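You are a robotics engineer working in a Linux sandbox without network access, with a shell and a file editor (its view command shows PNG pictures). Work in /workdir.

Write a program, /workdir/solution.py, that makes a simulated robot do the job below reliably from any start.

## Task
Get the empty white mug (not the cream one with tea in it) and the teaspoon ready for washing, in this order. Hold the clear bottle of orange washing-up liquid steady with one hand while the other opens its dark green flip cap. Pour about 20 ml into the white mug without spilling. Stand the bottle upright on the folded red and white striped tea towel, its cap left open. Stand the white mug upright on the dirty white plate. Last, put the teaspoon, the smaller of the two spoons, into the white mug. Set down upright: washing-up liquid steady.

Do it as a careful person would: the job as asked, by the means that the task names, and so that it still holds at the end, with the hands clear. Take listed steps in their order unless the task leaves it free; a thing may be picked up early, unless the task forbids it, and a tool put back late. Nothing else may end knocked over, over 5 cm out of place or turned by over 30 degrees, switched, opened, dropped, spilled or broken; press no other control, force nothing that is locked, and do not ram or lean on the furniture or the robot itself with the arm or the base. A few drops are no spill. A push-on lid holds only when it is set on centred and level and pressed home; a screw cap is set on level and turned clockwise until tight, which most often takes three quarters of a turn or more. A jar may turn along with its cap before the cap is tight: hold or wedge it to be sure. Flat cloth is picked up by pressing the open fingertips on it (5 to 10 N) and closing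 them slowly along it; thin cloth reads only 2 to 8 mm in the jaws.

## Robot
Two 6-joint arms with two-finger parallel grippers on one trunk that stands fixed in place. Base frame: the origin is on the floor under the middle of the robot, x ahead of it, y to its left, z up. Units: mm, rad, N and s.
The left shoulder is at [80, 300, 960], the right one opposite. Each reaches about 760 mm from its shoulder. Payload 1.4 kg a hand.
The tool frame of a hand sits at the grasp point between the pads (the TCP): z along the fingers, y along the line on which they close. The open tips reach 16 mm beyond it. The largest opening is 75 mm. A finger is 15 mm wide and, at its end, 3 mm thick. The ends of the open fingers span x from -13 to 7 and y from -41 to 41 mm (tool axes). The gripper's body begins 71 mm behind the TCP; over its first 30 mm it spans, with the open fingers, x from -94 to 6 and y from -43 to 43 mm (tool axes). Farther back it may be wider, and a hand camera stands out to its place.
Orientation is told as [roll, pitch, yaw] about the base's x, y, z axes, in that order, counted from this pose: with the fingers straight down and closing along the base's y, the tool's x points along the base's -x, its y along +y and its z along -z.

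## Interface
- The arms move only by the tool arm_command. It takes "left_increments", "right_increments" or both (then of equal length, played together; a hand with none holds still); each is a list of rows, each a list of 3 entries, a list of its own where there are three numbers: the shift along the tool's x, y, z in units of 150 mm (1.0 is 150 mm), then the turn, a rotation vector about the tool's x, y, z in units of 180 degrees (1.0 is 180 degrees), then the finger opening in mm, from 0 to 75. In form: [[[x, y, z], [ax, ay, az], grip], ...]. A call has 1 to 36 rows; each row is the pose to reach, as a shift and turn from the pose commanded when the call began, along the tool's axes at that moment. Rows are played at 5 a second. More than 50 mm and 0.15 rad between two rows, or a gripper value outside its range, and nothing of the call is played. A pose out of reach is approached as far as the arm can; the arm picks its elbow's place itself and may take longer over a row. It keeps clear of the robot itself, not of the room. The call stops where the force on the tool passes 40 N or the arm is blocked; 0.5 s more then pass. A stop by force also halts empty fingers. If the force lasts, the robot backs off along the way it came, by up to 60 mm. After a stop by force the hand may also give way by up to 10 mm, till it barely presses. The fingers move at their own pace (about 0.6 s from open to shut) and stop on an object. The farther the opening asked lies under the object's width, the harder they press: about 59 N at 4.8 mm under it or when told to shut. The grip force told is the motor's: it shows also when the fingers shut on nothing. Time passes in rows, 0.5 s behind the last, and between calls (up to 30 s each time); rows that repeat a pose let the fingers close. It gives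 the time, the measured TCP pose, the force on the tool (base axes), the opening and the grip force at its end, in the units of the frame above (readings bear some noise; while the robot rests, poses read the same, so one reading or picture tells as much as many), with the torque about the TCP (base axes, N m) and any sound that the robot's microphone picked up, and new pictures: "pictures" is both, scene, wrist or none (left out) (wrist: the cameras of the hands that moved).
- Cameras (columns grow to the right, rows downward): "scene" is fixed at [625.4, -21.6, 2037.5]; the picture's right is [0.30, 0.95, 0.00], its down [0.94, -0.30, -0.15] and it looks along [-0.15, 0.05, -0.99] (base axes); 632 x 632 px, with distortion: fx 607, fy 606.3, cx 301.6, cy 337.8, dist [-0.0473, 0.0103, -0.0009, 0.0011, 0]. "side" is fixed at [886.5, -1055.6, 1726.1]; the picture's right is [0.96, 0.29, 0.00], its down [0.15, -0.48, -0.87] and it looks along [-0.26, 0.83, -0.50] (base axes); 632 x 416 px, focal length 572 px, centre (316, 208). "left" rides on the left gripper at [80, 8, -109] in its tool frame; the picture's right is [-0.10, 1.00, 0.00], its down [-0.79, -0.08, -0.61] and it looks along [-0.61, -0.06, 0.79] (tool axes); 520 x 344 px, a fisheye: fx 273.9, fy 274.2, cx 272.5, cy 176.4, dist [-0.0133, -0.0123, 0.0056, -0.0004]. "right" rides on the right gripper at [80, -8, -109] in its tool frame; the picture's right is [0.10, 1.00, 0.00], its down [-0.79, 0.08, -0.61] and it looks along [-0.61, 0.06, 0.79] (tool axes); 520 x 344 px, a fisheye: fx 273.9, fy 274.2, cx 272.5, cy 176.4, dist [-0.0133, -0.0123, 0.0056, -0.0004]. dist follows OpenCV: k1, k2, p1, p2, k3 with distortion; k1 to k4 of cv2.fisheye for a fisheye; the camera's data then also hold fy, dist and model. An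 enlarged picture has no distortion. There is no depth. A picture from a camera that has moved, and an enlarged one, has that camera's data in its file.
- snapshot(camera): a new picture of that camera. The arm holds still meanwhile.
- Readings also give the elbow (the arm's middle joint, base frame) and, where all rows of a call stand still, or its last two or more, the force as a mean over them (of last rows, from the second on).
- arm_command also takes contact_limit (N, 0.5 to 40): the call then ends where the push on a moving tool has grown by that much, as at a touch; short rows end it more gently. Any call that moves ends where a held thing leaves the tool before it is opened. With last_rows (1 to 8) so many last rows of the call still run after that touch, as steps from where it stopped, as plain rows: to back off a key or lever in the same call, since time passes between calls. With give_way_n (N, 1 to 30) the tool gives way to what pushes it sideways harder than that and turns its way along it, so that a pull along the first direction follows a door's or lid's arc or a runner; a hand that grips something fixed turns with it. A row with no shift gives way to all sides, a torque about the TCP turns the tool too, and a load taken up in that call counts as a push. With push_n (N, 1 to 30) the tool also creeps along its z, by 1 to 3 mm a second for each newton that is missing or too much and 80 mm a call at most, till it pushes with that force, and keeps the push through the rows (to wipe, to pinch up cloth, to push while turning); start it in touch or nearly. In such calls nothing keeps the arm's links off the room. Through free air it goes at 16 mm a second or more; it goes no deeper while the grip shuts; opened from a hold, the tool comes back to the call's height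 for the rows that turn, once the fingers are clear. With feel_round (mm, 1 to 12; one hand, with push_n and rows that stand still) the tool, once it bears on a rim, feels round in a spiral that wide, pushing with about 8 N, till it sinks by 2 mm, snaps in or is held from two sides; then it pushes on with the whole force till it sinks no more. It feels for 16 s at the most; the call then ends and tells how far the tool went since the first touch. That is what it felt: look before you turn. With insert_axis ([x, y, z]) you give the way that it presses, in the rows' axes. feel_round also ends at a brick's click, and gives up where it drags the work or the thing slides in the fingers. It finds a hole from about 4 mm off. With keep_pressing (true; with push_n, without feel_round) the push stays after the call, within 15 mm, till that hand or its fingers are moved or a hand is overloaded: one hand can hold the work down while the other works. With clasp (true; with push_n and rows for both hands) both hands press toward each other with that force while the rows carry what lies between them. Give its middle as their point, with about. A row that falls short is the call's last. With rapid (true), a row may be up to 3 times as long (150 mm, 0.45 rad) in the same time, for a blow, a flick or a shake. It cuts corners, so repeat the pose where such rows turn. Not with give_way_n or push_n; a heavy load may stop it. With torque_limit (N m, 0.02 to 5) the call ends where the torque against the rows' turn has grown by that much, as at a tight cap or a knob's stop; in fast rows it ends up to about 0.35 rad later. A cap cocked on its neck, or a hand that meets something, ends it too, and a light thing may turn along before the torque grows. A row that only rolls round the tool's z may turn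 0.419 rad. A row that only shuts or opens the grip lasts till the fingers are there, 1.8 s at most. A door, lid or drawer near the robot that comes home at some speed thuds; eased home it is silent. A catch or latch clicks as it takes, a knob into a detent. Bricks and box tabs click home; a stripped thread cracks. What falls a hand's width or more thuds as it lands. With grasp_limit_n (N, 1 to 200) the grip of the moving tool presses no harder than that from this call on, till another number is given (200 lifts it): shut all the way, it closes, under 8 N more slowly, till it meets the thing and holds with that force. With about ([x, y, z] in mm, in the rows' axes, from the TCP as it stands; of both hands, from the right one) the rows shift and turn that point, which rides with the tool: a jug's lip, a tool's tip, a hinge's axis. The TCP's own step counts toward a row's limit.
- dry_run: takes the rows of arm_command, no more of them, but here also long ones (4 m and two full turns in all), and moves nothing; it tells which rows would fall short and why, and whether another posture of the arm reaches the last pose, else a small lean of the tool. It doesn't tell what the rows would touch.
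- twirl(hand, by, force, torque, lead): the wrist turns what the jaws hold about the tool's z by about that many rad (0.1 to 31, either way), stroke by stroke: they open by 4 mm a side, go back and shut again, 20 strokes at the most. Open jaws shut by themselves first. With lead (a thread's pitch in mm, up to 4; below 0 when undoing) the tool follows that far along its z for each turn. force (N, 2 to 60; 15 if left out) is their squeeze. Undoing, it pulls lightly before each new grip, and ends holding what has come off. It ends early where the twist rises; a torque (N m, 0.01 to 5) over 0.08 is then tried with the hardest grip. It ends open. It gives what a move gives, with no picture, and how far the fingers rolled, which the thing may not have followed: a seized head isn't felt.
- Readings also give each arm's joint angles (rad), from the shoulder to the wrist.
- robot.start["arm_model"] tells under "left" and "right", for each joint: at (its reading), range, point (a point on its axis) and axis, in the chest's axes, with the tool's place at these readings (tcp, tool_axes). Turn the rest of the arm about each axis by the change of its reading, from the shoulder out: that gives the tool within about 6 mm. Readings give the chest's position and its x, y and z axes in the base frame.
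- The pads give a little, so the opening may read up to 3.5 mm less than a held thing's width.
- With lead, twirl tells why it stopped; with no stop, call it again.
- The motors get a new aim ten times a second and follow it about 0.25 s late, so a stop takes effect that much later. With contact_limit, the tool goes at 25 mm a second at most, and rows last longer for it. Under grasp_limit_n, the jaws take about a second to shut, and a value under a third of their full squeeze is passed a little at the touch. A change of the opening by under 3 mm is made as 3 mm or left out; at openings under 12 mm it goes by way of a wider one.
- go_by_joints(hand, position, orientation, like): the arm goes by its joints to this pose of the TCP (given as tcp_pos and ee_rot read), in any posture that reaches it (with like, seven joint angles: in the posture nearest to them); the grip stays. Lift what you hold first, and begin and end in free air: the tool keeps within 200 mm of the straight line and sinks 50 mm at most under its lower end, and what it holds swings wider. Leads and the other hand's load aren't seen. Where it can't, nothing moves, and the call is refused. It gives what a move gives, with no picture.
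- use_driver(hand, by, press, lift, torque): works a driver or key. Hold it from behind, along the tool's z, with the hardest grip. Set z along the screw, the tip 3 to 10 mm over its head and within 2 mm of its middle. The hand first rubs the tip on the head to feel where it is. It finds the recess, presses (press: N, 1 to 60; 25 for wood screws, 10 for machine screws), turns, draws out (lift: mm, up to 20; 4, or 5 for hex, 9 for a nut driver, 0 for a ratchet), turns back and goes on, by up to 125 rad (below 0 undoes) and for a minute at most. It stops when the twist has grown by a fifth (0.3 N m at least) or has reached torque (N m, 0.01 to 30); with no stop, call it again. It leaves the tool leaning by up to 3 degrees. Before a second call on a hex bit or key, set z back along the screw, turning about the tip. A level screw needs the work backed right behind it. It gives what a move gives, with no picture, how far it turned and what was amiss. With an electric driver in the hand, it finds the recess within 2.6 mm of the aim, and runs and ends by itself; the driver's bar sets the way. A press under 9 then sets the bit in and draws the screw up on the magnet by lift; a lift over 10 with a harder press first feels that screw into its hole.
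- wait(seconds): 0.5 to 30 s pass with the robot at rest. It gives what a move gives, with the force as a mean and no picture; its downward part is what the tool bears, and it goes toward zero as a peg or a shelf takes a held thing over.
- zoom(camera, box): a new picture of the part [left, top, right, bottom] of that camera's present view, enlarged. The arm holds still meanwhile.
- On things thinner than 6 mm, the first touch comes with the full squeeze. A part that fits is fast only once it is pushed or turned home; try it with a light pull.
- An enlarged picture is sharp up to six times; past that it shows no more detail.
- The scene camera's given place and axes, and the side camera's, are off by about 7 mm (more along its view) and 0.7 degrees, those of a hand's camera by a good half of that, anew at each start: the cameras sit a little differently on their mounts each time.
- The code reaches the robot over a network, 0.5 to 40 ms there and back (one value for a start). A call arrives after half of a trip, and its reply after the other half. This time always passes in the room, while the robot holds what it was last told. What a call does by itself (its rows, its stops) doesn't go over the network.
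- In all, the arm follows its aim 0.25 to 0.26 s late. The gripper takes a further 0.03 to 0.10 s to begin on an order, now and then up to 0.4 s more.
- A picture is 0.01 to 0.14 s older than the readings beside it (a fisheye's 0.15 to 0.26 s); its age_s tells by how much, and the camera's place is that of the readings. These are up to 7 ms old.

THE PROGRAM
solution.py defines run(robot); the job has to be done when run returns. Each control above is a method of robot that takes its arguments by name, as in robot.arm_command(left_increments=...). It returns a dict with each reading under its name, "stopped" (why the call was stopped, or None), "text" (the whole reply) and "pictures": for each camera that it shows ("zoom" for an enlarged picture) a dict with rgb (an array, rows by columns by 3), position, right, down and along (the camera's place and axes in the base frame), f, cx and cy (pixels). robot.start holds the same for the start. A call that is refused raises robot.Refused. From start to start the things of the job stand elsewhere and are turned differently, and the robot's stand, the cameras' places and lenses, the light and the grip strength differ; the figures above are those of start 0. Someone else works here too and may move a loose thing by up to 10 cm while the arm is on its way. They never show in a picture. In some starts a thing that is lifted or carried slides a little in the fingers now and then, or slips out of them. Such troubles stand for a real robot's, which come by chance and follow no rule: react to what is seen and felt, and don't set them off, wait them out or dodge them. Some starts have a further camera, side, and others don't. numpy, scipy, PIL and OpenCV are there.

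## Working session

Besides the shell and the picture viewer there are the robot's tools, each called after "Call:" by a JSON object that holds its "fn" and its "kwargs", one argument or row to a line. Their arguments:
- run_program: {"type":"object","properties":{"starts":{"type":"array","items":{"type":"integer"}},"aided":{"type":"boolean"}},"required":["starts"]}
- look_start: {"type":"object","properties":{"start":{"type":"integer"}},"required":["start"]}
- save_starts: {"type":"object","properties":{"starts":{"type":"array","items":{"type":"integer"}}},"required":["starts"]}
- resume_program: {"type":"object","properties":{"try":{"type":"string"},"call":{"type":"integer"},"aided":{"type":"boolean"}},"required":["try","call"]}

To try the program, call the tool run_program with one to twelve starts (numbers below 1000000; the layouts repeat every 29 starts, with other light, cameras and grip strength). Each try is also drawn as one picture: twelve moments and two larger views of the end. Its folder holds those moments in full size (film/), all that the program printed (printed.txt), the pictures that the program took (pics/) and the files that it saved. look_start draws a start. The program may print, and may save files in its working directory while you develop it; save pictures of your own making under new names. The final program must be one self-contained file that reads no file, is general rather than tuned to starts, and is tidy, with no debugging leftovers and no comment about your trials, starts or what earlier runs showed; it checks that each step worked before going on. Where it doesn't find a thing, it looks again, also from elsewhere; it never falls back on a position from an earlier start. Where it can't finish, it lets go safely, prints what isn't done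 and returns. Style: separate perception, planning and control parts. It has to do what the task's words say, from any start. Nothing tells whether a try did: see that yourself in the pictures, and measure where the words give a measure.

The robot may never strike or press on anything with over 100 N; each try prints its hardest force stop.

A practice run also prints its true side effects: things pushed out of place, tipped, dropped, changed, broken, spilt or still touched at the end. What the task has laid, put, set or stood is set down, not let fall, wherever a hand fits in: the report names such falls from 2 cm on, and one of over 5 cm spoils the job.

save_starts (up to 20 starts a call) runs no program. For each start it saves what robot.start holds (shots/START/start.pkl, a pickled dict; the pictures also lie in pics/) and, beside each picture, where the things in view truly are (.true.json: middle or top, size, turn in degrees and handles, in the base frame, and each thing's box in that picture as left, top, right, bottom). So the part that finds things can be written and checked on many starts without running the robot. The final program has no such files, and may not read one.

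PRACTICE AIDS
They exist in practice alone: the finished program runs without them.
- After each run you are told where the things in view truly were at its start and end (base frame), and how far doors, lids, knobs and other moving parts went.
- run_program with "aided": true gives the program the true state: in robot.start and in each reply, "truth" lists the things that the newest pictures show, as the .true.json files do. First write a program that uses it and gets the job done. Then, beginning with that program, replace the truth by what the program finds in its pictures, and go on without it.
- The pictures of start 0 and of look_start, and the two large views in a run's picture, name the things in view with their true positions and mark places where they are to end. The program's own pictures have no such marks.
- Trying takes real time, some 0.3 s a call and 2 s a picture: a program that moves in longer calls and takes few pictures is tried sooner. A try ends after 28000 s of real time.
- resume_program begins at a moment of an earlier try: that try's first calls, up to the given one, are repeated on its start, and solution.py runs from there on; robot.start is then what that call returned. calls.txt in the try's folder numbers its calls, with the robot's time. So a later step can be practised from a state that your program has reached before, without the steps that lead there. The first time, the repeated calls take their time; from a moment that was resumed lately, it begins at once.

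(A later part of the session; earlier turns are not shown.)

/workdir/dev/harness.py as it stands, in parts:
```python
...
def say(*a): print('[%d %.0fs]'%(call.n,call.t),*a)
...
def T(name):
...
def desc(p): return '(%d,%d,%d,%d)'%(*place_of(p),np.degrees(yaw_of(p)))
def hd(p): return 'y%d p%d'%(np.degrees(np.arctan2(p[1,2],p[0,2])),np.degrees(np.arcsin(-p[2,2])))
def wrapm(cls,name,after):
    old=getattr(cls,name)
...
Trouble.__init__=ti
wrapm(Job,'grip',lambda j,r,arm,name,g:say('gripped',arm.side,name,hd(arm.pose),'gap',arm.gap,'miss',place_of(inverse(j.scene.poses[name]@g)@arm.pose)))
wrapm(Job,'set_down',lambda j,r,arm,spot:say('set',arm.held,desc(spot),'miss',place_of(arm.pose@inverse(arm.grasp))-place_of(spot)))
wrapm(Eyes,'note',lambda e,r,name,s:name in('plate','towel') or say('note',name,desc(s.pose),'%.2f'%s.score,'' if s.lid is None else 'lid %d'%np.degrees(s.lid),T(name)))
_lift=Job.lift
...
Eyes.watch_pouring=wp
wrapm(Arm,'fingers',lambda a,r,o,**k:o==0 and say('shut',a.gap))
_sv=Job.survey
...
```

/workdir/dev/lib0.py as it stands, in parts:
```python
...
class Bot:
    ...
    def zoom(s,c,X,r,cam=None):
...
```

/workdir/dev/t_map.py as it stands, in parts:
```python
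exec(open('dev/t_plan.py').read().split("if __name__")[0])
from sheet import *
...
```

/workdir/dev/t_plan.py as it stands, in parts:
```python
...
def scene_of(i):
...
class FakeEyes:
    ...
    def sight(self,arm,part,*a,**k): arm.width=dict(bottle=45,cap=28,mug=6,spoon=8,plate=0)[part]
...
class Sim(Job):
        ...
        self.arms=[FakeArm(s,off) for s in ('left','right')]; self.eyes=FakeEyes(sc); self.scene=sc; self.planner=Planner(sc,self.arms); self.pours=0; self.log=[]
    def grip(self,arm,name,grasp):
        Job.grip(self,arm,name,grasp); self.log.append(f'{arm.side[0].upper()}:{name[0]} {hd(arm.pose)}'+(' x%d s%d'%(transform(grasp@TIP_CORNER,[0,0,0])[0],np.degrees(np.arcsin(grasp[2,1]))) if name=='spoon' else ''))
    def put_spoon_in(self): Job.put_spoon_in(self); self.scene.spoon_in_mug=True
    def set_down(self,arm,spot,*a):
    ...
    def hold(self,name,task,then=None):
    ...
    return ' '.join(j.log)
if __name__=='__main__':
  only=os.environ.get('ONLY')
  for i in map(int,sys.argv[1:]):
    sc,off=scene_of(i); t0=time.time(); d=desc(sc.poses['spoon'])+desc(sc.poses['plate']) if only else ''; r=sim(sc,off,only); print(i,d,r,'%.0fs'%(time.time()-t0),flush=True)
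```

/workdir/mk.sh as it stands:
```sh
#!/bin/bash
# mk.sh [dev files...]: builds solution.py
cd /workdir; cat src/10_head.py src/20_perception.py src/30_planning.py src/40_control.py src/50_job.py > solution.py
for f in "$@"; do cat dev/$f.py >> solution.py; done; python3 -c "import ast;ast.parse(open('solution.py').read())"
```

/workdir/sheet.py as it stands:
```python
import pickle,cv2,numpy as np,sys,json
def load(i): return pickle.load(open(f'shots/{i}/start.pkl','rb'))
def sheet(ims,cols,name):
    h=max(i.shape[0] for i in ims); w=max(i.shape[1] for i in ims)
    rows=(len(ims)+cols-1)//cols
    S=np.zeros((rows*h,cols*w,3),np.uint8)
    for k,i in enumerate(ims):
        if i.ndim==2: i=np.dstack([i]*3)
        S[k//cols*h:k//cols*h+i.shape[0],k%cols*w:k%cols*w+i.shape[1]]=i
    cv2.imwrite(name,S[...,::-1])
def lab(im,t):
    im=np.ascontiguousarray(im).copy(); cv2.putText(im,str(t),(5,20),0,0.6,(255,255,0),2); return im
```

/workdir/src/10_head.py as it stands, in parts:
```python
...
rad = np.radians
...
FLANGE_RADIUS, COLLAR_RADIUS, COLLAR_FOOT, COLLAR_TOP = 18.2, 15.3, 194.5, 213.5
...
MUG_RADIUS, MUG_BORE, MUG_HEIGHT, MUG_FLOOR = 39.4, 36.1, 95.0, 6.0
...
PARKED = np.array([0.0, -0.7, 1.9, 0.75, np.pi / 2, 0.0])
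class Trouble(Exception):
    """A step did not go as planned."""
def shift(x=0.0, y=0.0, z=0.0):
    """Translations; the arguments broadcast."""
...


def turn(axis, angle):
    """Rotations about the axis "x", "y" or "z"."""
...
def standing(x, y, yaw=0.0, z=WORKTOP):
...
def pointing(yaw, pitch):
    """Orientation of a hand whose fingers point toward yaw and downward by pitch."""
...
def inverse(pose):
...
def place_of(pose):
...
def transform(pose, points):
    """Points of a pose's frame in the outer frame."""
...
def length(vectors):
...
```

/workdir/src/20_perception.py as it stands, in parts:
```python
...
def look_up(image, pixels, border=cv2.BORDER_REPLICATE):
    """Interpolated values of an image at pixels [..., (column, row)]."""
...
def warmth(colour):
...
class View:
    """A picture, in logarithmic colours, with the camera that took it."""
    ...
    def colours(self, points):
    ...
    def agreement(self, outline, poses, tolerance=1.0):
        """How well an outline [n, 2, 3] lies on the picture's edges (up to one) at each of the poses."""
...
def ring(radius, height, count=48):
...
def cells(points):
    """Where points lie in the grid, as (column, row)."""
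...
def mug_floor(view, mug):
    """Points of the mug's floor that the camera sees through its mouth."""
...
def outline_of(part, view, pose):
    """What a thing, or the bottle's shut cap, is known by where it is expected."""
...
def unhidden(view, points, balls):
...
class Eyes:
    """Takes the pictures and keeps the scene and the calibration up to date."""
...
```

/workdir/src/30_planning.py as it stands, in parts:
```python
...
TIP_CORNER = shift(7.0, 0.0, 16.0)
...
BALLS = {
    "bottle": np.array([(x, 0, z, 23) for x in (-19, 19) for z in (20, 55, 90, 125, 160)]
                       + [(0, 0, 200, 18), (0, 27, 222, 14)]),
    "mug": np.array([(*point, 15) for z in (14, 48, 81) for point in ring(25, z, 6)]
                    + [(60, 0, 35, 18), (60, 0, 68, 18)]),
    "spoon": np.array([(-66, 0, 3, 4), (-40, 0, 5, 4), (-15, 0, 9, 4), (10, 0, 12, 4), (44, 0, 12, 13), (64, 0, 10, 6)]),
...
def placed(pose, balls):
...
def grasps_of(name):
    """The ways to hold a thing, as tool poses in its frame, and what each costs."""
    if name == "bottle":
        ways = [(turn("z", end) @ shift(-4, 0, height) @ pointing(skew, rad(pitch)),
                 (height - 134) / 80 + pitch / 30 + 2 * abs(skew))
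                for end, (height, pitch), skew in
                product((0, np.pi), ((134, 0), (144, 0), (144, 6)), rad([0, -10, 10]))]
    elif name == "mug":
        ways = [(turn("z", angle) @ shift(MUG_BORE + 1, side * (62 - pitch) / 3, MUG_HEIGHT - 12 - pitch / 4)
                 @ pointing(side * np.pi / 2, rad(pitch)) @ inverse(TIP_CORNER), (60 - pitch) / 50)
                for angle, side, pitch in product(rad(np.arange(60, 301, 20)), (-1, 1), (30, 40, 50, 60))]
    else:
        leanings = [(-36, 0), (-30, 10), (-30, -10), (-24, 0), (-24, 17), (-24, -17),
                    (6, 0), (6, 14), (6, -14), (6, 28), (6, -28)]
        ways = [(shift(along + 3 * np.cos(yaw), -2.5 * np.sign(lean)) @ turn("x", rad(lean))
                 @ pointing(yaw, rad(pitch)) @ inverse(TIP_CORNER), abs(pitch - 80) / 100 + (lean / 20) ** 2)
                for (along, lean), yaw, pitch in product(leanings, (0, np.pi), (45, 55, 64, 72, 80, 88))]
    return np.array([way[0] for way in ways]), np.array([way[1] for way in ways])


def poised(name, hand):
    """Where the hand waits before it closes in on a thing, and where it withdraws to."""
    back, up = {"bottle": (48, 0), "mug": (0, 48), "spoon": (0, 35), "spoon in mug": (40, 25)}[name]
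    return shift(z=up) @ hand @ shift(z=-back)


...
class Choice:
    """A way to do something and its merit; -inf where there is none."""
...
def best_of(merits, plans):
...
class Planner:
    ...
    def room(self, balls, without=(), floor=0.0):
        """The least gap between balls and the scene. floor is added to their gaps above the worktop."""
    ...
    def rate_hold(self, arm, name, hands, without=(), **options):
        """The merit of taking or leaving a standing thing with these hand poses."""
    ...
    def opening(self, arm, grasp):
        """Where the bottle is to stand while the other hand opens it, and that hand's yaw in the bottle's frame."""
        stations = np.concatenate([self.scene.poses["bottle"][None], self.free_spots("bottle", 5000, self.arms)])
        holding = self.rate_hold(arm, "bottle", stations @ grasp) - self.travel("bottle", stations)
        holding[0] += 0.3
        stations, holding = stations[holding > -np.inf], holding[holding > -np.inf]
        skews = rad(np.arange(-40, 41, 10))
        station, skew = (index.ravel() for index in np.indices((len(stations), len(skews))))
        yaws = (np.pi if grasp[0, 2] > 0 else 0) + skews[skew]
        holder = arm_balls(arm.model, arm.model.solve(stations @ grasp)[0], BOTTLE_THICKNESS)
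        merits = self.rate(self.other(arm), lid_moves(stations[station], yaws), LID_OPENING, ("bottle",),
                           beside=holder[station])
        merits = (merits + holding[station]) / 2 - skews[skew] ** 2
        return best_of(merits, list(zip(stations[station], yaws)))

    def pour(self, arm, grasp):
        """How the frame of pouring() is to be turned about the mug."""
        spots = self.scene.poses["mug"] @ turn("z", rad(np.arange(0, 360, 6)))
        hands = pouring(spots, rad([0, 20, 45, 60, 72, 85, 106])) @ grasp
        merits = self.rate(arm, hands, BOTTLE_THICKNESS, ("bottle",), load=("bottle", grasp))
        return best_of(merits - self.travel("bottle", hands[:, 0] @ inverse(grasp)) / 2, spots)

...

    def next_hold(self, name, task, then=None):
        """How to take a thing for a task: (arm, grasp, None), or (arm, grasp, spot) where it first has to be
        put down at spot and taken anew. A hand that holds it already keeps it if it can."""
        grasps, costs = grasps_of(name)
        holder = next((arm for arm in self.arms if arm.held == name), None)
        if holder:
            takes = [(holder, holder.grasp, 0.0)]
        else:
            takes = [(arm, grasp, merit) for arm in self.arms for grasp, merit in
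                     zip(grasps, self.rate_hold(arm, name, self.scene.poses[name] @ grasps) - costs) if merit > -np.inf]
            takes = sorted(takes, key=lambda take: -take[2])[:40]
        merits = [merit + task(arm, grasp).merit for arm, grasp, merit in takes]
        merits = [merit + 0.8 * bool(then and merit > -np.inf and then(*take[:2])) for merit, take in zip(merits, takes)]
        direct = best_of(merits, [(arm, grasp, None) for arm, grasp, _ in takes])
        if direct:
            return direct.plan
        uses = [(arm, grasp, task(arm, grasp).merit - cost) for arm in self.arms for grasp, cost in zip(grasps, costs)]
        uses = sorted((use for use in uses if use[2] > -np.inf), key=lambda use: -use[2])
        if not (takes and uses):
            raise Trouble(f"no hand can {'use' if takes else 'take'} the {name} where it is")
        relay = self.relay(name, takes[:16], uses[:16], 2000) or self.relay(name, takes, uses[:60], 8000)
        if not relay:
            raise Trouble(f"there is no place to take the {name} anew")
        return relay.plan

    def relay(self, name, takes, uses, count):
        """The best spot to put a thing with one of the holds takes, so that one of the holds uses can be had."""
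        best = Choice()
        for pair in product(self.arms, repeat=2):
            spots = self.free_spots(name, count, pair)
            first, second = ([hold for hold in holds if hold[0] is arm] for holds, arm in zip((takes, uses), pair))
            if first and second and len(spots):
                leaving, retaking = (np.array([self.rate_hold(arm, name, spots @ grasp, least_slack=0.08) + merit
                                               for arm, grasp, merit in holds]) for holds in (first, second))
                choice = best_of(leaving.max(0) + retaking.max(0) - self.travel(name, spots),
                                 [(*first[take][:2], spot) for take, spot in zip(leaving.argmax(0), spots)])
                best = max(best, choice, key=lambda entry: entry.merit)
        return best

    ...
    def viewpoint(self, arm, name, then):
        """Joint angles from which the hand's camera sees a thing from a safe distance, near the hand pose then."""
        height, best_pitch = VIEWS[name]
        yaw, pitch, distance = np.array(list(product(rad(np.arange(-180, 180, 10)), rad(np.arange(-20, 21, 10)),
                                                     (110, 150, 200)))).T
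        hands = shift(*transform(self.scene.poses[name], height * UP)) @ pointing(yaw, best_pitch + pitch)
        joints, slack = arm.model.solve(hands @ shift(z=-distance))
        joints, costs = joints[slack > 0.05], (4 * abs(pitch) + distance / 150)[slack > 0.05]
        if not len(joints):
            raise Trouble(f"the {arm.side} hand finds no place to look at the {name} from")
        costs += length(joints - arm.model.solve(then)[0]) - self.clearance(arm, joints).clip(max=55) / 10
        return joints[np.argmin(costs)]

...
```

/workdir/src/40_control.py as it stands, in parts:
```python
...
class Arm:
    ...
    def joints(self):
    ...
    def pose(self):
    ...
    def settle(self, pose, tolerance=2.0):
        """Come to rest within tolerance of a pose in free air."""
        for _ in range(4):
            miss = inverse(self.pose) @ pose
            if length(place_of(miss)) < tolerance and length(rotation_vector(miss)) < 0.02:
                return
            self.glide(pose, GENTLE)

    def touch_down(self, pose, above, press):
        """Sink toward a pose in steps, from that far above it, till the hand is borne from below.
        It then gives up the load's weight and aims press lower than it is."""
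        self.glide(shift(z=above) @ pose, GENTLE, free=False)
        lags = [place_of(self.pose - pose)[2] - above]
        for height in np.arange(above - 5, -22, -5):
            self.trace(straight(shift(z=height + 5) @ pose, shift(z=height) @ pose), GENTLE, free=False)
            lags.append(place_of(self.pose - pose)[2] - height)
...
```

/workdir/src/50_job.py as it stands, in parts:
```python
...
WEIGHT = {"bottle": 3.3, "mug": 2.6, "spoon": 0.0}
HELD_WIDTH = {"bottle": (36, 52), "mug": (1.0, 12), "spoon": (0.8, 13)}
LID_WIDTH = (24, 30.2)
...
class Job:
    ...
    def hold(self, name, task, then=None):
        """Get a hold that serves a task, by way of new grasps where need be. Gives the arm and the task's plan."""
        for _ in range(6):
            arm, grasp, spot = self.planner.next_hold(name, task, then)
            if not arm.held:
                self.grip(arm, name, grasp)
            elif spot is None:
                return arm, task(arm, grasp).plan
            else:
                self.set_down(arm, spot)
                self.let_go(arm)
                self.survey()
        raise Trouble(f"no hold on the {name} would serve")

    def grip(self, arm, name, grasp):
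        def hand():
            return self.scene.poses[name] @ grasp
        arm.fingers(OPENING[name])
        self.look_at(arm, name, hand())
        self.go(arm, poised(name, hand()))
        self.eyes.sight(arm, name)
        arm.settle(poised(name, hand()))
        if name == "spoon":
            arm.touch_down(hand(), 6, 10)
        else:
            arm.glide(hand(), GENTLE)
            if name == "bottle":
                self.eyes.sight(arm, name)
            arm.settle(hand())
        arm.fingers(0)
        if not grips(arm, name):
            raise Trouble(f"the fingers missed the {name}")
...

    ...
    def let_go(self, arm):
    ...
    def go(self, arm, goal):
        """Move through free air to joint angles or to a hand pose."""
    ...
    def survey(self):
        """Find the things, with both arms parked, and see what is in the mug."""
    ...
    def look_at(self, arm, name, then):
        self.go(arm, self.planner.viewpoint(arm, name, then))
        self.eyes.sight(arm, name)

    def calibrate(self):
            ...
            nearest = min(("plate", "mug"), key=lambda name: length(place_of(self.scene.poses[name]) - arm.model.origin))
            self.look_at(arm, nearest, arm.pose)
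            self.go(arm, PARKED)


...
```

View /workdir/view/a.png

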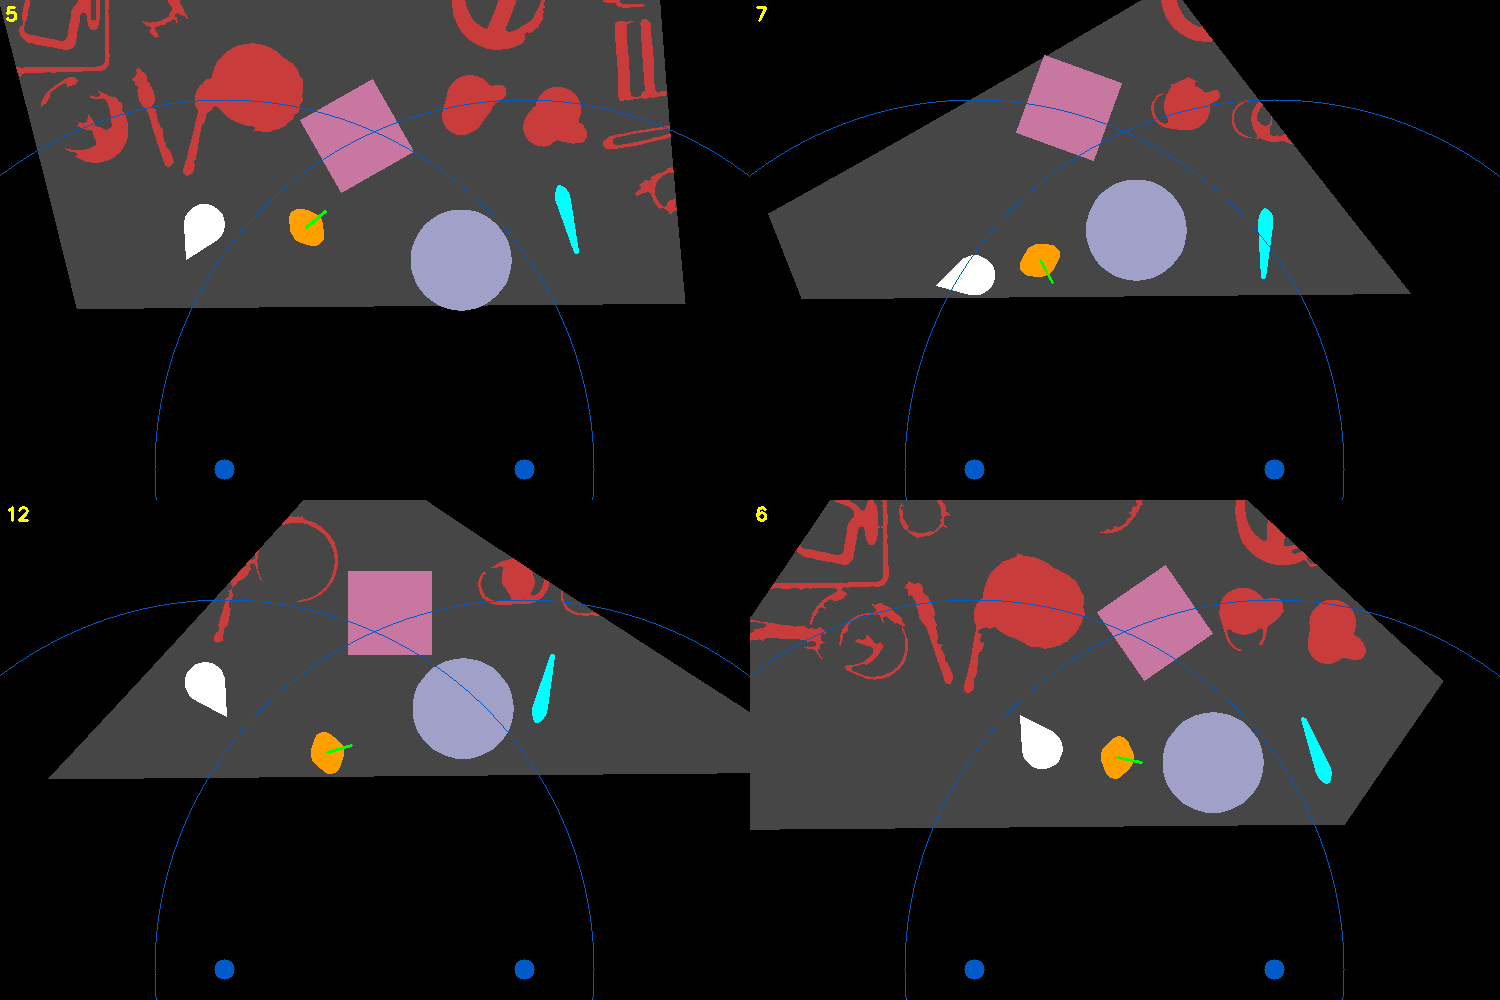

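```bash
cd /workdir; python3 - <<'EOF'
def between(a,b,new):
    global s
    i=s.index(a); j=s.index(b,i) if b else len(s); s=s[:i]+new+s[j:]
p='src/30_planning.py'; s=open(p).read()
s=s.replace('''product((0, np.pi), ((134, 0), (144, 0), (144, 6)), rad([0, -10, 10]))]
''','''product((0, np.pi), ((134, 0), (144, 0), (144, 6)), rad([0, -10, 10]))]
        ways += [(turn("z", yaw) @ shift(13 - pitch / 6, 0, COLLAR_FOOT + 5.5) @ pointing(0, rad(pitch))
                  @ inverse(TIP_CORNER), 0.6 + pitch / 100)
                 for yaw, pitch in product(rad(np.arange(0, 360, 15)), (0, 20, 40))]
''')
s=s.replace('''def poised(''','''def by_collar(grasp):
    return place_of(grasp)[..., 2] > COLLAR_FOOT


def poised(''')
s=s.replace('''        stations = np.concatenate([self.scene.poses["bottle"][None]''','''        if by_collar(grasp):
            return Choice()
        stations = np.concatenate([self.scene.poses["bottle"][None]''')
s=s.replace('''        spots = self.scene.poses["mug"] @ turn("z", rad(np.arange(0, 360, 6)))''','''        if by_collar(grasp):
            return Choice()
        spots = self.scene.poses["mug"] @ turn("z", rad(np.arange(0, 360, 6)))''')
between('    def next_hold','    def relay','''    def next_hold(self, name, task, then=None):
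        """How to take a thing for a task, and if possible for the task then as well: (arm, grasp, None), or
        (arm, grasp, spot) where it is first to be put down at spot and taken anew."""
        def worth(arm, grasp):
            merit = task(arm, grasp).merit
            return merit - 1.5 * (then is not None and merit > -np.inf and then(arm, grasp).merit < 0.3)

        def ranked(holds):
            return sorted((hold for hold in holds if hold[2] > -np.inf), key=lambda hold: -hold[2])

        grasps, costs = grasps_of(name)
        usable = ~by_collar(grasps) | (self.scene.lid_angle == 0)
        grasps, costs = grasps[usable], costs[usable]
        takes = [(arm, arm.grasp, 0.0) for arm in self.arms if arm.held == name] or ranked(
            (arm, grasp, merit) for arm in self.arms
            for grasp, merit in zip(grasps, self.rate_hold(arm, name, self.scene.poses[name] @ grasps) - costs))
        if not takes:
            raise Trouble(f"no hand can take the {name} where it is")
        worths = [worth(arm, grasp) for arm, grasp, _ in takes]
        best = np.argmax(np.add(worths, [merit for _, _, merit in takes]))
        if worths[best] < 1.0:
            uses = ranked((arm, grasp, worth(arm, grasp) - cost) for arm in self.arms
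                          for grasp, cost in zip(grasps, costs))
            uses = [use for use in uses if use[2] > worths[best] + 0.6]
            relay = self.relay(name, takes[:30], uses[:16], 1500) or self.relay(name, takes, uses[:60], 6000)
            if relay:
                return relay.plan
        if worths[best] == -np.inf:
            raise Trouble(f"no hold on the {name} would serve")
        return *takes[best][:2], None

''')
s=s.replace("(110, 150, 200)","(110, 150, 200, 260, 330)")
open(p,'w').write(s)
p='src/50_job.py'; s=open(p).read()
between('        for _ in range(6):','    def grip(','''        for _ in range(4):
            arm, grasp, spot = self.planner.next_hold(name, task, then)
            if not arm.held:
                self.grip(arm, name, grasp)
            if spot is not None:
                self.set_down(arm, spot)
                self.let_go(arm)
                self.survey()
            elif choice := task(arm, grasp):
                return arm, choice.plan
        raise Trouble(f"the {name} has been taken too often")

''')
s=s.replace('''        self.eyes.sight(arm, name)
        arm.settle(poised(name, hand()))''','''        part = "cap" if by_collar(grasp) else name
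        self.eyes.sight(arm, part)
        arm.settle(poised(name, hand()))''').replace('''            if name == "bottle":
                self.eyes.sight(arm, name)''','''            if name == "bottle":
                self.eyes.sight(arm, part)''').replace('"bottle": (36, 52)','"bottle": (26, 52)')
open(p,'w').write(s)
p='dev/t_plan.py'; s=open(p).read()
s=s.replace("if name=='spoon' else ''))","if name=='spoon' else ' NECK'*bool(by_collar(grasp))))").replace("    sc,off=scene_of(i); t0","    sc,off=scene_of(i%100)\n    if i>=100: jiggle(sc,i)\n    t0")
s=s.replace("if __name__","""def jiggle(sc,seed):
    r=np.random.default_rng(seed); P=Planner(sc,[])
    for n in ('bottle','mug','spoon'):
        for k in range(200):
            p=standing(*(place_of(sc.poses[n])[:2]+r.uniform(-70,70,2)),r.uniform(-np.pi,np.pi)); f=placed(p,BALLS[n]*[1,1,0,1])
            if (look_up(sc.bare,cells(f))-f[:,3]).min()>10 and P.room(f,(n,),floor=500)>25: sc.poses[n]=p; break
if __name__""")
open(p,'w').write(s)
EOF
cat > dev/pt.sh <<'EOF'
#!/bin/bash
cd /workdir; export PYTHONPATH=$PYTHONPATH:. OMP_NUM_THREADS=1 OPENBLAS_NUM_THREADS=1
echo "$@" | xargs -n 3 -P 2 python3 dev/t_plan.py 2>&1 | sort -n
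EOF
chmod +x dev/pt.sh; dev/pt.sh $(seq 0 19)
```

```text
0  L:b y-10 p20 r0 NECK at(604,172,-137) R:b y42 p0 r0 [2.1] at(514,82,-88) [1.8] [1.7] ON-17| L:m y-46 p40 r0 [2.8] ON-0| R:s y12 p80 r0 x-39 s0 IN lean10 h12 y0 p0 r0 [2.0] 6s
1  L:b y-70 p20 r0 NECK at(550,40,119) L:b y-60 p0 r0 [2.2] at(466,46,102) [1.7] [2.7] ON-0| L:m y-45 p39 r0 [2.5] ON-0| R:s y7 p64 r0 x3 s0 at(484,-344,-124) R:s y-22 p79 r-78 x-33 s-10 IN lean10 h12 y20 p7 r3 [2.3] 12s
2  R:b y74 p0 r0 [1.8] at(466,226,97) [1.8] [2.0] ON-12| L:m y-49 p39 r0 [2.7] ON-0| R:s y-23 p63 r0 x-27 s0 at(472,-284,126) R:s y24 p79 r78 x-33 s10 IN lean10 h12 y24 p7 r-3 [2.3] 6s
3  L:b y-31 p0 r0 [2.1] at(478,100,120) [1.6] [2.1] ON-11| L:m y-24 p40 r0 [2.5] ON-0| R:s y-12 p71 r0 x-21 s0 at(460,-290,-64) R:s y115 p87 r0 x-39 s0 IN lean10 h1 y44 p7 r0 [2.5] 6s
4  L:b y2 p0 r0 [1.4] at(502,64,-76) [1.5] [2.0] ON-12| L:m y-30 p40 r0 [2.6] ON-0| R:s y-35 p80 r0 x-39 s0 IN lean10 h12 y44 p0 r0 [2.0] 7s
5  R:b y-5 p0 r0 NECK at(526,112,122) L:b y-57 p0 r0 [2.3] at(460,52,105) [1.7] [2.8] ON-0| L:m y-36 p29 r0 [2.5] ON-0| R:s y14 p54 r0 x-33 s0 IN lean10 h12 y-39 p41 r-170 [1.6] 12s
6  L:b y-10 p0 r0 [2.5] at(394,16,-70) [1.6] at(490,250,20) R:b y20 p0 r0 [2.7] ON-0| L:m y-77 p29 r0 [2.7] ON-0| R:s y21 p72 r0 x-39 s0 IN lean20 h12 y44 p2 r0 [1.5] 6s
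7  R:b y89 p0 r0 NECK at(484,178,-135) R:b y44 p0 r0 [2.1] at(526,148,-90) at(526,142,-174) L:b y5 p0 r0 [1.8] [2.6] ON-3| L:m y-45 p40 r0 [2.7] ON-0| R:s y-2 p54 r0 x-33 s0 IN lean10 h12 y-23 p31 r-168 [1.2] 8s
8  L:b y-31 p0 r0 [1.7] at(436,-224,-98) [1.1] [2.5] ON-0| L:m y-28 p50 r0 [2.6] ON-0| R:s y22 p55 r0 x-33 s0 IN lean0 h12 y90 p35 r180 [1.6] 3s
9  L:b y-65 p19 r0 NECK at(580,142,119) L:b y-50 p0 r0 [2.3] at(520,94,108) [2.0] [2.4] ON-8| L:m y-36 p29 r0 [2.6] ON-0| R:s y14 p75 r45 x-33 s10 IN lean10 h12 y40 p0 r0 [1.8] 6s
10  L:b y-15 p0 r0 at(508,88,5) R:b y5 p0 r0 [1.9] at(508,46,89) [1.4] [1.8] ON-12| L:m y-21 p39 r0 [2.7] ON-0| R:s y-19 p71 r0 x-39 s0 IN lean20 h12 y44 p2 r0 [1.5] 9s
11  R:b y34 p0 r0 [2.0] at(508,106,78) [1.7] [1.5] ON-17| L:m y-63 p49 r0 at(502,10,53) R:m y43 p49 r0 [2.8] ON-0| R:s y3 p52 r-23 x3 s-14 at(526,-380,-112) R:s y-11 p79 r-78 x-33 s-10 IN lean10 h12 y-24 p7 r3 [2.3] 7s
12  L:b y16 p0 r0 [2.1] at(508,-32,-83) [1.4] at(532,220,18) R:b y18 p0 r0 [1.6] ON-18| L:m y-16 p29 r0 at(514,-8,-115) R:m y34 p50 r0 [2.8] ON-0| R:s y-13 p54 r0 x3 s0 at(520,-344,102) R:s y1 p79 r78 x-33 s10 IN lean10 h12 y24 p7 r-3 [2.3] 10s
13  R:b y70 p0 r0 at(484,142,10) L:b y10 p0 r0 [2.3] at(460,28,-80) [1.5] [2.4] ON-5| L:m y-38 p29 r0 [2.7] ON-0| R:s y-14 p79 r78 x-33 s10 IN lean10 h12 y24 p7 r-3 [2.3] 11s
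14  R:b y46 p0 r0 [2.3] at(436,112,-89) [1.7] [2.4] ON-6| L:m y-31 p50 r0 at(484,-38,-151) R:m y18 p59 r0 [2.8] ON-0| R:s y-7 p80 r0 x-39 s0 IN lean10 h12 y0 p0 r0 [2.0] 5s
15  R:b y0 p0 r0 [1.7] at(586,70,77) at(592,100,11) L:b y11 p0 r0 [1.7] [1.7] ON-18| L:m y-57 p40 r0 [2.7] ON-0| R:s y-30 p63 r0 x3 s0 at(454,-242,124) R:s y22 p79 r78 x-33 s10 IN lean10 h12 y24 p7 r-3 [2.3] 9s
16  R:b y73 p0 r0 [2.3] [1.7] [2.1] ON-11| L:m y-46 p29 r0 [2.6] ON-0| R:s y-28 p72 r83 x-27 s17 IN lean10 h12 y16 p6 r-4 [2.2] 3s
17  R:b y40 p0 r0 [2.0] at(520,124,85) [1.7] [2.5] ON-0| L:m y-28 p30 r0 [2.6] ON-0| R:s y-66 p53 r17 x-33 s10 at(484,-434,76) R:s y-24 p79 r78 x-33 s10 IN lean10 h12 y24 p7 r-3 [2.3] 6s
18  FAIL the left hand finds no place to look at the mug from 0s
19  L:b y38 p0 r0 [2.2] at(430,34,-74) [1.3] [2.0] ON-12| L:m y-42 p29 r0 [2.6] ON-0| R:s y17 p79 r-78 x-33 s-10 IN lean10 h12 y20 p7 r3 [2.3] 7s
```

```bash
cd /workdir; python3 - <<'EOF'
p='dev/harness.py'; s=open(p).read()
s=s.replace("lambda j,r,arm,spot:say('set',arm.held,desc(spot),'miss',place_of(arm.pose@inverse(arm.grasp))-place_of(spot))","lambda j,r,arm,spot,*a:say('set',arm.held,desc(spot),'miss',place_of(arm.pose@inverse(arm.grasp))-place_of(spot))")
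s=s.replace("wrapm(Eyes,'note',lambda e,r,name,s:name in('plate','towel') or say('note',name,desc(s.pose),'%.2f'%s.score,'' if s.lid is None else 'lid %d'%np.degrees(s.lid),T(name)))",
"""LASTN={}
def noted(e,r,name,s):
    o=LASTN.get(name); LASTN[name]=s.pose
    if r and o is not None and length(place_of(o-s.pose))<4 and s.lid in (None,0): return
    if r and o is not None and length(place_of(o-s.pose))<4 and LASTN.get('lid')==s.lid: return
    if s.lid is not None: LASTN['lid']=s.lid
    say('note' if r else 'NOTSEEN',name,desc(s.pose),'%.2f'%s.score,'' if s.lid is None else 'lid %d'%np.degrees(s.lid),T(name).split('@')[1] if name in('bottle','mug','spoon') else '')
wrapm(Eyes,'note',noted)
_sims=spoon_in_mug_score
def spoon_in_mug_score(view,mug):
    r=_sims(view,mug); fl=mug_floor(view,mug); rim=transform(mug, ring(MUG_RADIUS - 1.6, MUG_HEIGHT))
    say('inmug %.2f tint %.2f n%d'%(r,np.median(warmth(view.colours(fl))) - np.median(warmth(view.colours(rim))),len(fl))); return r
_cf=Eyes.confirm
def cf(self,name,balls):
    pic=self.picture; keep=[]
    self.picture=lambda c:(keep.append(pic(c)),keep[-1])[1]
    try: _cf(self,name,balls)
    finally:
        del self.picture; view,pose=View(keep[0]),self.scene.poses[name]; o=outline_of(name,view,pose); o=o[unhidden(view,transform(pose,o[:,0]),balls)]
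        say('confirm',name,len(o),*(['%.2f/%.2f'%(view.agreement(o,pose,1.5),self.overview.agreement(o,pose,1.5))] if len(o) else []))
Eyes.confirm=cf""")
s=s.replace("wrapm(Arm,'fingers',lambda a,r,o,**k:o==0 and say('shut',a.gap))","wrapm(Arm,'fingers',lambda a,r,o,**k:o==0 and 20<a.gap<31 and say('shut',a.gap))")
s=s.replace("say('gripped',arm.side,name,hd(arm.pose),","say('gripped',arm.side,name,'NECK'*bool(by_collar(g)),hd(arm.pose),")
open(p,'w').write(s)
p='src/50_job.py'; s=open(p).read()
s=s.replace('''            self.look_at(arm, nearest, arm.pose)
            self.go(arm, PARKED)
''','''            if self.planner.viewpoint(arm, nearest, arm.pose):
                self.look_at(arm, nearest, arm.pose)
                self.go(arm, PARKED)
''').replace('''        self.go(arm, self.planner.viewpoint(arm, name, then))
''','''        viewpoint = self.planner.viewpoint(arm, name, then)
        if not viewpoint:
            raise Trouble(f"the {arm.side} hand finds no place to look at the {name} from")
        self.go(arm, viewpoint.plan)
''')
open(p,'w').write(s)
p='src/30_planning.py'; s=open(p).read()
s=s.replace('''            raise Trouble(f"the {arm.side} hand finds no place to look at the {name} from")
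''','''            return Choice()
''').replace("        return joints[np.argmin(costs)]","        return best_of(-costs, joints)")
open(p,'w').write(s)
EOF
./mk.sh harness
```

```text
(no output)
```

Call:
{"fn": "run_program", "kwargs": {
  "starts": [7,18,13],
  "aided": true
}}

```text
start 7: the program ran to its end; ended at 401 s after 282 calls; force stops 0; side effects: none; picture: runs/029_start7/film.png
truly, at the start (base frame, mm): washing-up liquid bottle middle [470.0, 174.0, 1007.0], turned -61.0 degrees; flip lid middle [469.0, 173.0, 1118.0], turned to -0.0 degrees (shut 0.0, open 150.0); mug middle [437.0, 323.0, 947.0], turned 106.0 degrees; folded tea towel middle [780.0, 116.0, 908.0], turned 69.0 degrees; side plate middle [530.0, -20.0, 910.0], turned -90.0 degrees; teaspoon middle [497.0, -281.0, 907.0], turned -3.0 degrees; cutlery drawer middle [609.0, 250.0, 754.0], slid to 0.0 (shut 0.0, open 400.0); tumbler middle [600.0, -470.0, 946.0], turned -90.0 degrees; food cupboard door middle [424.0, -251.0, 503.0], turned to 0.0 degrees (shut 0.0, open 100.0); utensil drawer middle [608.0, 250.0, 600.0], slid to 0.0 (shut 0.0, open 400.0); mug middle [740.0, -270.0, 947.0], turned -125.0 degrees
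truly, at the end (base frame, mm): washing-up liquid bottle middle [773.0, 113.0, 1023.0], turned 170.0 degrees; flip lid middle [768.0, 85.0, 1135.0], turned to 150.0 degrees (shut 0.0, open 150.0); mug middle [437.0, 323.0, 947.0], turned 106.0 degrees; folded tea towel middle [781.0, 116.0, 908.0], turned 69.0 degrees; side plate middle [530.0, -20.0, 910.0], turned -90.0 degrees; teaspoon middle [497.0, -281.0, 907.0], turned -3.0 degrees; tumbler middle [600.0, -470.0, 946.0], turned -90.0 degrees
truly, parts that move: flip lid turns from 0 (shut) to 150 (open) degrees: -0 at the start, -0 to 150 on the way, 150 at the end; cutlery drawer slides from 0 (shut) to 400 (open) mm: 0 at the start, 0 to 0 on the way, 0 at the end; food cupboard door turns from 0 (shut) to 100 (open) degrees: 0 at the start, 0 to 0 on the way, 0 at the end; utensil drawer slides from 0 (shut) to 400 (open) mm: 0 at the start, 0 to 0 on the way, 0 at the end; kettle switch turns from 0 (shut) to 14 (open) degrees: 0 at the start, 0 to 0 on the way, 0 at the end; kettle lid turns from 0 (shut) to 82 (open) degrees: -0 at the start, -0 to -0 on the way, -0 at the end
d: stopped in row 6 (right hand): the held thing left the tool; the commanded pose is now the measured one
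Looking again, as the right arm stopped: stopped in row 6 (right hand): the held thing left the tool; the commanded pose is now the measured one.
[74 108s] note bottle (465,189,900,-128) 0.61 lid 0 [ 456  194 1007] y-130.0 t0
[76 108s] inmug 0.49 tint 0.03 n123
[102 146s] gripped right bottle  y51 p0 gap 45.4 miss [-1.   0.5  0.6]
[105 150s] lifted bottle w 3.1 z 932.0 gap 45.4
[115 163s] set bottle (508,142,900,-92) miss [-1.   1.1 -2.6]
[130 178s] shut 28.7
[137 197s] note bottle (498,138,899,-95) 0.43 lid 145 [ 492  143 1007] y-95.0 t1
[139 202s] lifted bottle w 3.9 z 928.0 gap 45.4
[150 218s] set bottle (484,202,900,-167) miss [ 3.6  1.4 -1.3]
[155 226s] note bottle (485,200,899,-171) 0.57 lid 145 [ 476  205 1007] y-170.0 t0
[157 226s] inmug 0.49 tint 0.03 n123
[165 238s] sight left bottle 0.59 [ 7.5 -0.   0.4] [-3.1 -0.7  2.2] sd [4.4 4.6 3.5] chi 13
[171 245s] gripped left bottle  y8 p0 gap 45.5 miss [ 0.4 -0.5 -0.7]
[174 249s] lifted bottle w 3.0 z 933.0 gap 45.5
[176 250s] confirm mug 96 0.79/0.79
[178 254s] watch 0.43 [-5.3 -3.4  1.9] [-3.5  1.5  2.4]
[182 264s] inmug 0.57 tint 0.42 n123
[184 268s] confirm towel 57 0.57/0.57
[191 276s] set bottle (778,113,916,168) miss [ 1.5 -2.4 -1.2]
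[196 284s] note bottle (779,113,916,170) 0.62 lid 145 [ 773  113 1023] y170.0 t0
[198 284s] inmug 0.60 tint 0.41 n123
[198 284s] TROUBLE no hand can take the mug where it is
Looking again, as no hand can take the mug where it is.
[205 293s] inmug 0.60 tint 0.42 n123
[213 309s] TROUBLE no hand can take the mug where it is
Looking again, as no hand can take the mug where it is.
[217 309s] inmug 0.60 tint 0.41 n123
[225 324s] TROUBLE no hand can take the mug where it is
Looking again, as no hand can take the mug where it is.
[232 329s] inmug 0.60 tint 0.41 n123
[240 345s] TROUBLE no hand can take the mug where it is
Looking again, as no hand can take the mug where it is.
[244 345s] inmug 0.60 tint 0.42 n123
[252 361s] TROUBLE no hand can take the mug where it is
Looking again, as no hand can take the mug where it is.
[259 366s] inmug 0.58 tint 0.42 n123
[267 382s] TROUBLE no hand can take the mug where it is
Looking again, as no hand can take the mug where it is.
[271 382s] inmug 0.59 tint 0.42 n123
[279 396s] TROUBLE no hand can take the mug where it is
Looking again, as no hand can take the mug where it is.
Not done: stand the mug on the plate
[282 401s] cpu 59

start 18: the program ran to its end; ended at 212 s after 138 calls; force stops 0; side effects: none; picture: runs/029_start18/film.png
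truly, at the start (base frame, mm): washing-up liquid bottle middle [528.0, -388.0, 1007.0], turned -11.0 degrees; flip lid middle [528.0, -389.0, 1118.0], turned to -0.0 degrees (shut 0.0, open 150.0); mug middle [689.0, -148.0, 947.0], turned 85.0 degrees; folded tea towel middle [585.0, -614.0, 908.0], turned -51.0 degrees; side plate middle [269.0, -577.0, 910.0], turned 140.0 degrees; teaspoon middle [119.0, -643.0, 907.0], turned -54.0 degrees; cutlery drawer middle [572.0, -360.0, 754.0], slid to 0.0 (shut 0.0, open 400.0); utensil drawer middle [572.0, -359.0, 600.0], slid to 0.0 (shut 0.0, open 400.0)
truly, at the end (base frame, mm): washing-up liquid bottle middle [579.0, -605.0, 1023.0], turned -22.0 degrees; flip lid middle [589.0, -579.0, 1135.0], turned to 150.0 degrees (shut 0.0, open 150.0); mug middle [689.0, -148.0, 947.0], turned 85.0 degrees; folded tea towel middle [585.0, -615.0, 908.0], turned -51.0 degrees; side plate middle [269.0, -577.0, 910.0], turned 140.0 degrees; teaspoon middle [119.0, -643.0, 907.0], turned -54.0 degrees
truly, parts that move: flip lid turns from 0 (shut) to 150 (open) degrees: -0 at the start, -0 to 150 on the way, 150 at the end; cutlery drawer slides from 0 (shut) to 400 (open) mm: 0 at the start, 0 to 0 on the way, 0 at the end; utensil drawer slides from 0 (shut) to 400 (open) mm: 0 at the start, 0 to 0 on the way, 0 at the end; kettle switch turns from 0 (shut) to 14 (open) degrees: 0 at the start, 0 to 0 on the way, 0 at the end; kettle lid turns from 0 (shut) to 82 (open) degrees: -0 at the start, -0 to -0 on the way, -0 at the end
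[5 9s] note plate (267,-577,899,0) 0.82  
[5 9s] note towel (582,-616,900,40) 0.93  
[6 9s] note bottle (528,-393,900,-13) 0.72 lid 0 [ 528 -388 1007] y-11.0 t0
[7 9s] note mug (691,-171,900,83) 0.82  [ 689 -148  947] y85.0 t0
[8 9s] inmug 0.43 tint 0.04 n96
[9 9s] note spoon (117,-643,900,-54) 0.63  [ 119 -643  907] y-54.0 t0
[26 40s] gripped right bottle  y-23 p0 gap 45.8 miss [2.  0.9 0.4]
[30 46s] lifted bottle w 2.9 z 928.0 gap 45.8
[38 58s] set bottle (526,-188,900,66) miss [ 5.1  2.2 -3. ]
[42 63s] sight left bottle 0.39 [-9.6  2.8 -5.6] [ 0.7 -0.2 -3.3] sd [17.1 12.9 21.1] chi 2
[51 72s] shut 27.5
[58 91s] note bottle (531,-188,899,61) 0.49 lid 145 [ 532 -184 1008] y62.0 t3
[59 94s] lifted bottle w 3.0 z 936.0 gap 45.5
[61 96s] confirm mug 96 0.75/0.75
[63 99s] watch 0.44 [ 9.9 -3.6  2.7] [-1.4  2.3 -3.8]
[68 111s] inmug 0.52 tint 1.39 n96
[70 117s] confirm towel 41 0.38/0.39
[75 122s] set bottle (582,-616,916,-15) miss [ 2.9 -2.1 10.5]
[80 129s] note bottle (576,-610,915,-23) 0.53 lid 145 [ 579 -605 1023] y-22.0 t0
[82 129s] inmug 0.57 tint 1.40 n96
[82 129s] TROUBLE no hand can take the mug where it is
Looking again, as no hand can take the mug where it is.
[86 129s] inmug 0.55 tint 1.41 n96
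[90 145s] TROUBLE no hand can take the mug where it is
Looking again, as no hand can take the mug where it is.
[94 145s] inmug 0.56 tint 1.41 n96
[98 156s] TROUBLE no hand can take the mug where it is
Looking again, as no hand can take the mug where it is.
[102 156s] inmug 0.55 tint 1.41 n96
[106 168s] TROUBLE no hand can take the mug where it is
Looking again, as no hand can take the mug where it is.
[110 168s] inmug 0.55 tint 1.41 n96
[114 179s] TROUBLE no hand can take the mug where it is
Looking again, as no hand can take the mug where it is.
[118 179s] inmug 0.57 tint 1.41 n96
[122 190s] TROUBLE no hand can take the mug where it is
Looking again, as no hand can take the mug where it is.
[126 190s] inmug 0.55 tint 1.40 n96
[130 201s] TROUBLE no hand can take the mug where it is
Looking again, as no hand can take the mug where it is.
[134 201s] inmug 0.58 tint 1.40 n96
[138 212s] TROUBLE no hand can take the mug where it is
Looking again, as no hand can take the mug where it is.
Not done: stand the mug on the plate
[138 212s] cpu 49

start 13: the program ran to its end; ended at 213 s after 155 calls; force stops 0; side effects: none; picture: runs/029_start13/film.png
truly, at the start (base frame, mm): washing-up liquid bottle middle [472.0, 160.0, 1007.0], turned 71.0 degrees; flip lid middle [473.0, 160.0, 1118.0], turned to -0.0 degrees (shut 0.0, open 150.0); mug middle [577.0, 282.0, 947.0], turned -168.0 degrees; folded tea towel middle [745.0, 8.0, 908.0], turned 165.0 degrees; side plate middle [530.0, -120.0, 910.0], turned -90.0 degrees; teaspoon middle [533.0, -391.0, 907.0], turned 87.0 degrees; cutlery drawer middle [609.0, 150.0, 754.0], slid to 0.0 (shut 0.0, open 400.0); food cupboard door middle [424.0, -351.0, 503.0], turned to 0.0 degrees (shut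 0.0, open 100.0); tumbler middle [600.0, -570.0, 946.0], turned -90.0 degrees; utensil drawer middle [608.0, 150.0, 600.0], slid to 0.0 (shut 0.0, open 400.0)
truly, at the end (base frame, mm): washing-up liquid bottle middle [493.0, 48.0, 1007.0], turned 89.0 degrees; flip lid middle [466.0, 48.0, 1120.0], turned to 141.2 degrees (shut 0.0, open 150.0); mug middle [577.0, 282.0, 947.0], turned -168.0 degrees; folded tea towel middle [745.0, 8.0, 908.0], turned 165.0 degrees; side plate middle [530.0, -120.0, 910.0], turned -90.0 degrees; teaspoon middle [533.0, -391.0, 907.0], turned 87.0 degrees
truly, parts that move: flip lid turns from 0 (shut) to 150 (open) degrees: -0 at the start, -0 to 141.2 on the way, 141.2 at the end; cutlery drawer slides from 0 (shut) to 400 (open) mm: 0 at the start, 0 to 0 on the way, 0 at the end; food cupboard door turns from 0 (shut) to 100 (open) degrees: 0 at the start, 0 to 0 on the way, 0 at the end; utensil drawer slides from 0 (shut) to 400 (open) mm: 0 at the start, 0 to 0 on the way, 0 at the end
[5 9s] note plate (539,-119,900,0) 0.72  
[5 9s] note towel (752,4,900,75) 0.93  
[6 9s] note bottle (483,157,899,69) 0.58 lid 0 [ 472  160 1007] y71.0 t0
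[7 9s] note mug (608,282,899,-168) 0.93  [577 282 947] y-168.0 t0
[8 9s] inmug 0.56 tint 0.09 n54
[32 47s] gripped right bottle  y69 p0 gap 45.5 miss [ 1.9 -1.3 -0.8]
[36 52s] lifted bottle w 3.0 z 931.0 gap 45.5
[46 64s] set bottle (508,46,900,86) miss [ 2.5  1.7 -2.5]
[61 80s] shut 28.8
[68 99s] note bottle (494,43,899,87) 0.55 lid 145 [ 488   46 1008] y88.0 t3
[68 99s] TROUBLE no hold on the bottle would serve
Looking again, as no hold on the bottle would serve.
[73 107s] note bottle (505,45,899,87) 0.55 lid 145 [ 493   48 1007] y89.0 t0
[75 107s] inmug 0.56 tint 0.09 n54
[83 123s] TROUBLE no hold on the bottle would serve
Looking again, as no hold on the bottle would serve.
[87 123s] inmug 0.56 tint 0.09 n54
[95 138s] TROUBLE no hold on the bottle would serve
Looking again, as no hold on the bottle would serve.
[99 138s] inmug 0.56 tint 0.09 n54
[107 153s] TROUBLE no hold on the bottle would serve
Looking again, as no hold on the bottle would serve.
[111 153s] inmug 0.56 tint 0.09 n54
[119 169s] TROUBLE no hold on the bottle would serve
Looking again, as no hold on the bottle would serve.
[123 169s] inmug 0.55 tint 0.09 n54
[131 184s] TROUBLE no hold on the bottle would serve
Looking again, as no hold on the bottle would serve.
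[135 184s] inmug 0.57 tint 0.09 n54
[143 198s] TROUBLE no hold on the bottle would serve
Looking again, as no hold on the bottle would serve.
[147 198s] inmug 0.56 tint 0.08 n54
[155 213s] TROUBLE no hold on the bottle would serve
Looking again, as no hold on the bottle would serve.
Not done: pour into the mug; stand the bottle on the towel; stand the mug on the plate
[155 213s] cpu 49
```

```bash
cd /workdir; head -20 runs/029_start7/printed.txt; sed -n 40,72p runs/029_start7/calls.txt | tr '\n' ';'; python3 - <<'EOF'
import cv2,glob,numpy as np
from sheet import *
def last(r,k,n): return sorted(glob.glob(f'runs/{r}/pics/*{k}.png'))[n]
fs=sorted(glob.glob('runs/029_start7/pics/*.png'))[4:19]+[f for f in sorted(glob.glob('runs/029_start18/pics/*zoom.png'))[6:14]]+[last('029_start7','zoom',-1),last('029_start13','zoom',-1)]
sheet([lab(cv2.resize(cv2.imread(f)[...,::-1].copy(),(300,300)),f[9:].replace('/pics','')) for f in fs],5,'view/a.png')
EOF
```

```text
[5 9s] note plate (539,-22,899,0) 0.78  
[5 9s] note towel (784,112,900,70) 0.91  
[6 9s] note bottle (479,169,899,-60) 0.64 lid 0 [ 470  174 1007] y-61.0 t0
[7 9s] note mug (449,300,899,104) 0.90  [437 323 947] y106.0 t0
[8 9s] inmug 0.48 tint 0.03 n123
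[9 9s] note spoon (512,-279,899,-2) 0.65  [ 497 -281  907] y-3.0 t0
[33 51s] gripped right bottle NECK y88 p0 gap 32.2 miss [-4.8  0.9  1.6]
[37 56s] lifted bottle w 2.4 z 934.0 gap 32.1
[45 67s] set bottle (472,190,900,-129) miss [2.6 6.5 3.9]
[50 75s] note bottle (471,194,900,-127) 0.60 lid 0 [ 462  199 1007] y-129.0 t0
[52 75s] inmug 0.49 tint 0.03 n123
[68 98s] gripped right bottle  y51 p0 gap 45.4 miss [0.9 0.  1. ]
[69 100s] TROUBLE the right arm stopped: stopped in row 6 (right hand): the held thing left the tool; the commanded pose is now the measured one
Looking again, as the right arm stopped: stopped in row 6 (right hand): the held thing left the tool; the commanded pose is now the measured one.
[74 108s] note bottle (465,189,900,-128) 0.61 lid 0 [ 456  194 1007] y-130.0 t0
[76 108s] inmug 0.49 tint 0.03 n123
[102 146s] gripped right bottle  y51 p0 gap 45.4 miss [-1.   0.5  0.6]
[105 150s] lifted bottle w 3.1 z 932.0 gap 45.4
[115 163s] set bottle (508,142,900,-92) miss [-1.   1.1 -2.6]
[130 178s] shut 28.7
40 61.5 s arm_command;41 62.8 s arm_command;42 64.0 s arm_command;43 65.1 s arm_command;44 66.2 s arm_command;45 66.9 s arm_command;46 69.1 s arm_command;47 71.0 s arm_command;48 75.2 s arm_command;49 75.2 s snapshot;50 76.5 s zoom;51 77.6 s zoom;52 77.7 s zoom;53 77.8 s zoom;54 81.3 s arm_command;55 84.9 s arm_command;56 85.9 s wait;57 85.9 s snapshot;58 88.2 s arm_command;59 89.2 s wait;60 89.3 s snapshot;61 90.6 s arm_command;62 91.3 s arm_command;63 92.4 s arm_command;64 94.3 s arm_command;65 95.3 s wait;66 95.3 s snapshot;67 96.7 s arm_command;68 98.0 s arm_command;69 100.0 s arm_command;70 101.5 s arm_command;71 103.6 s arm_command;72 107.7 s arm_command;
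```

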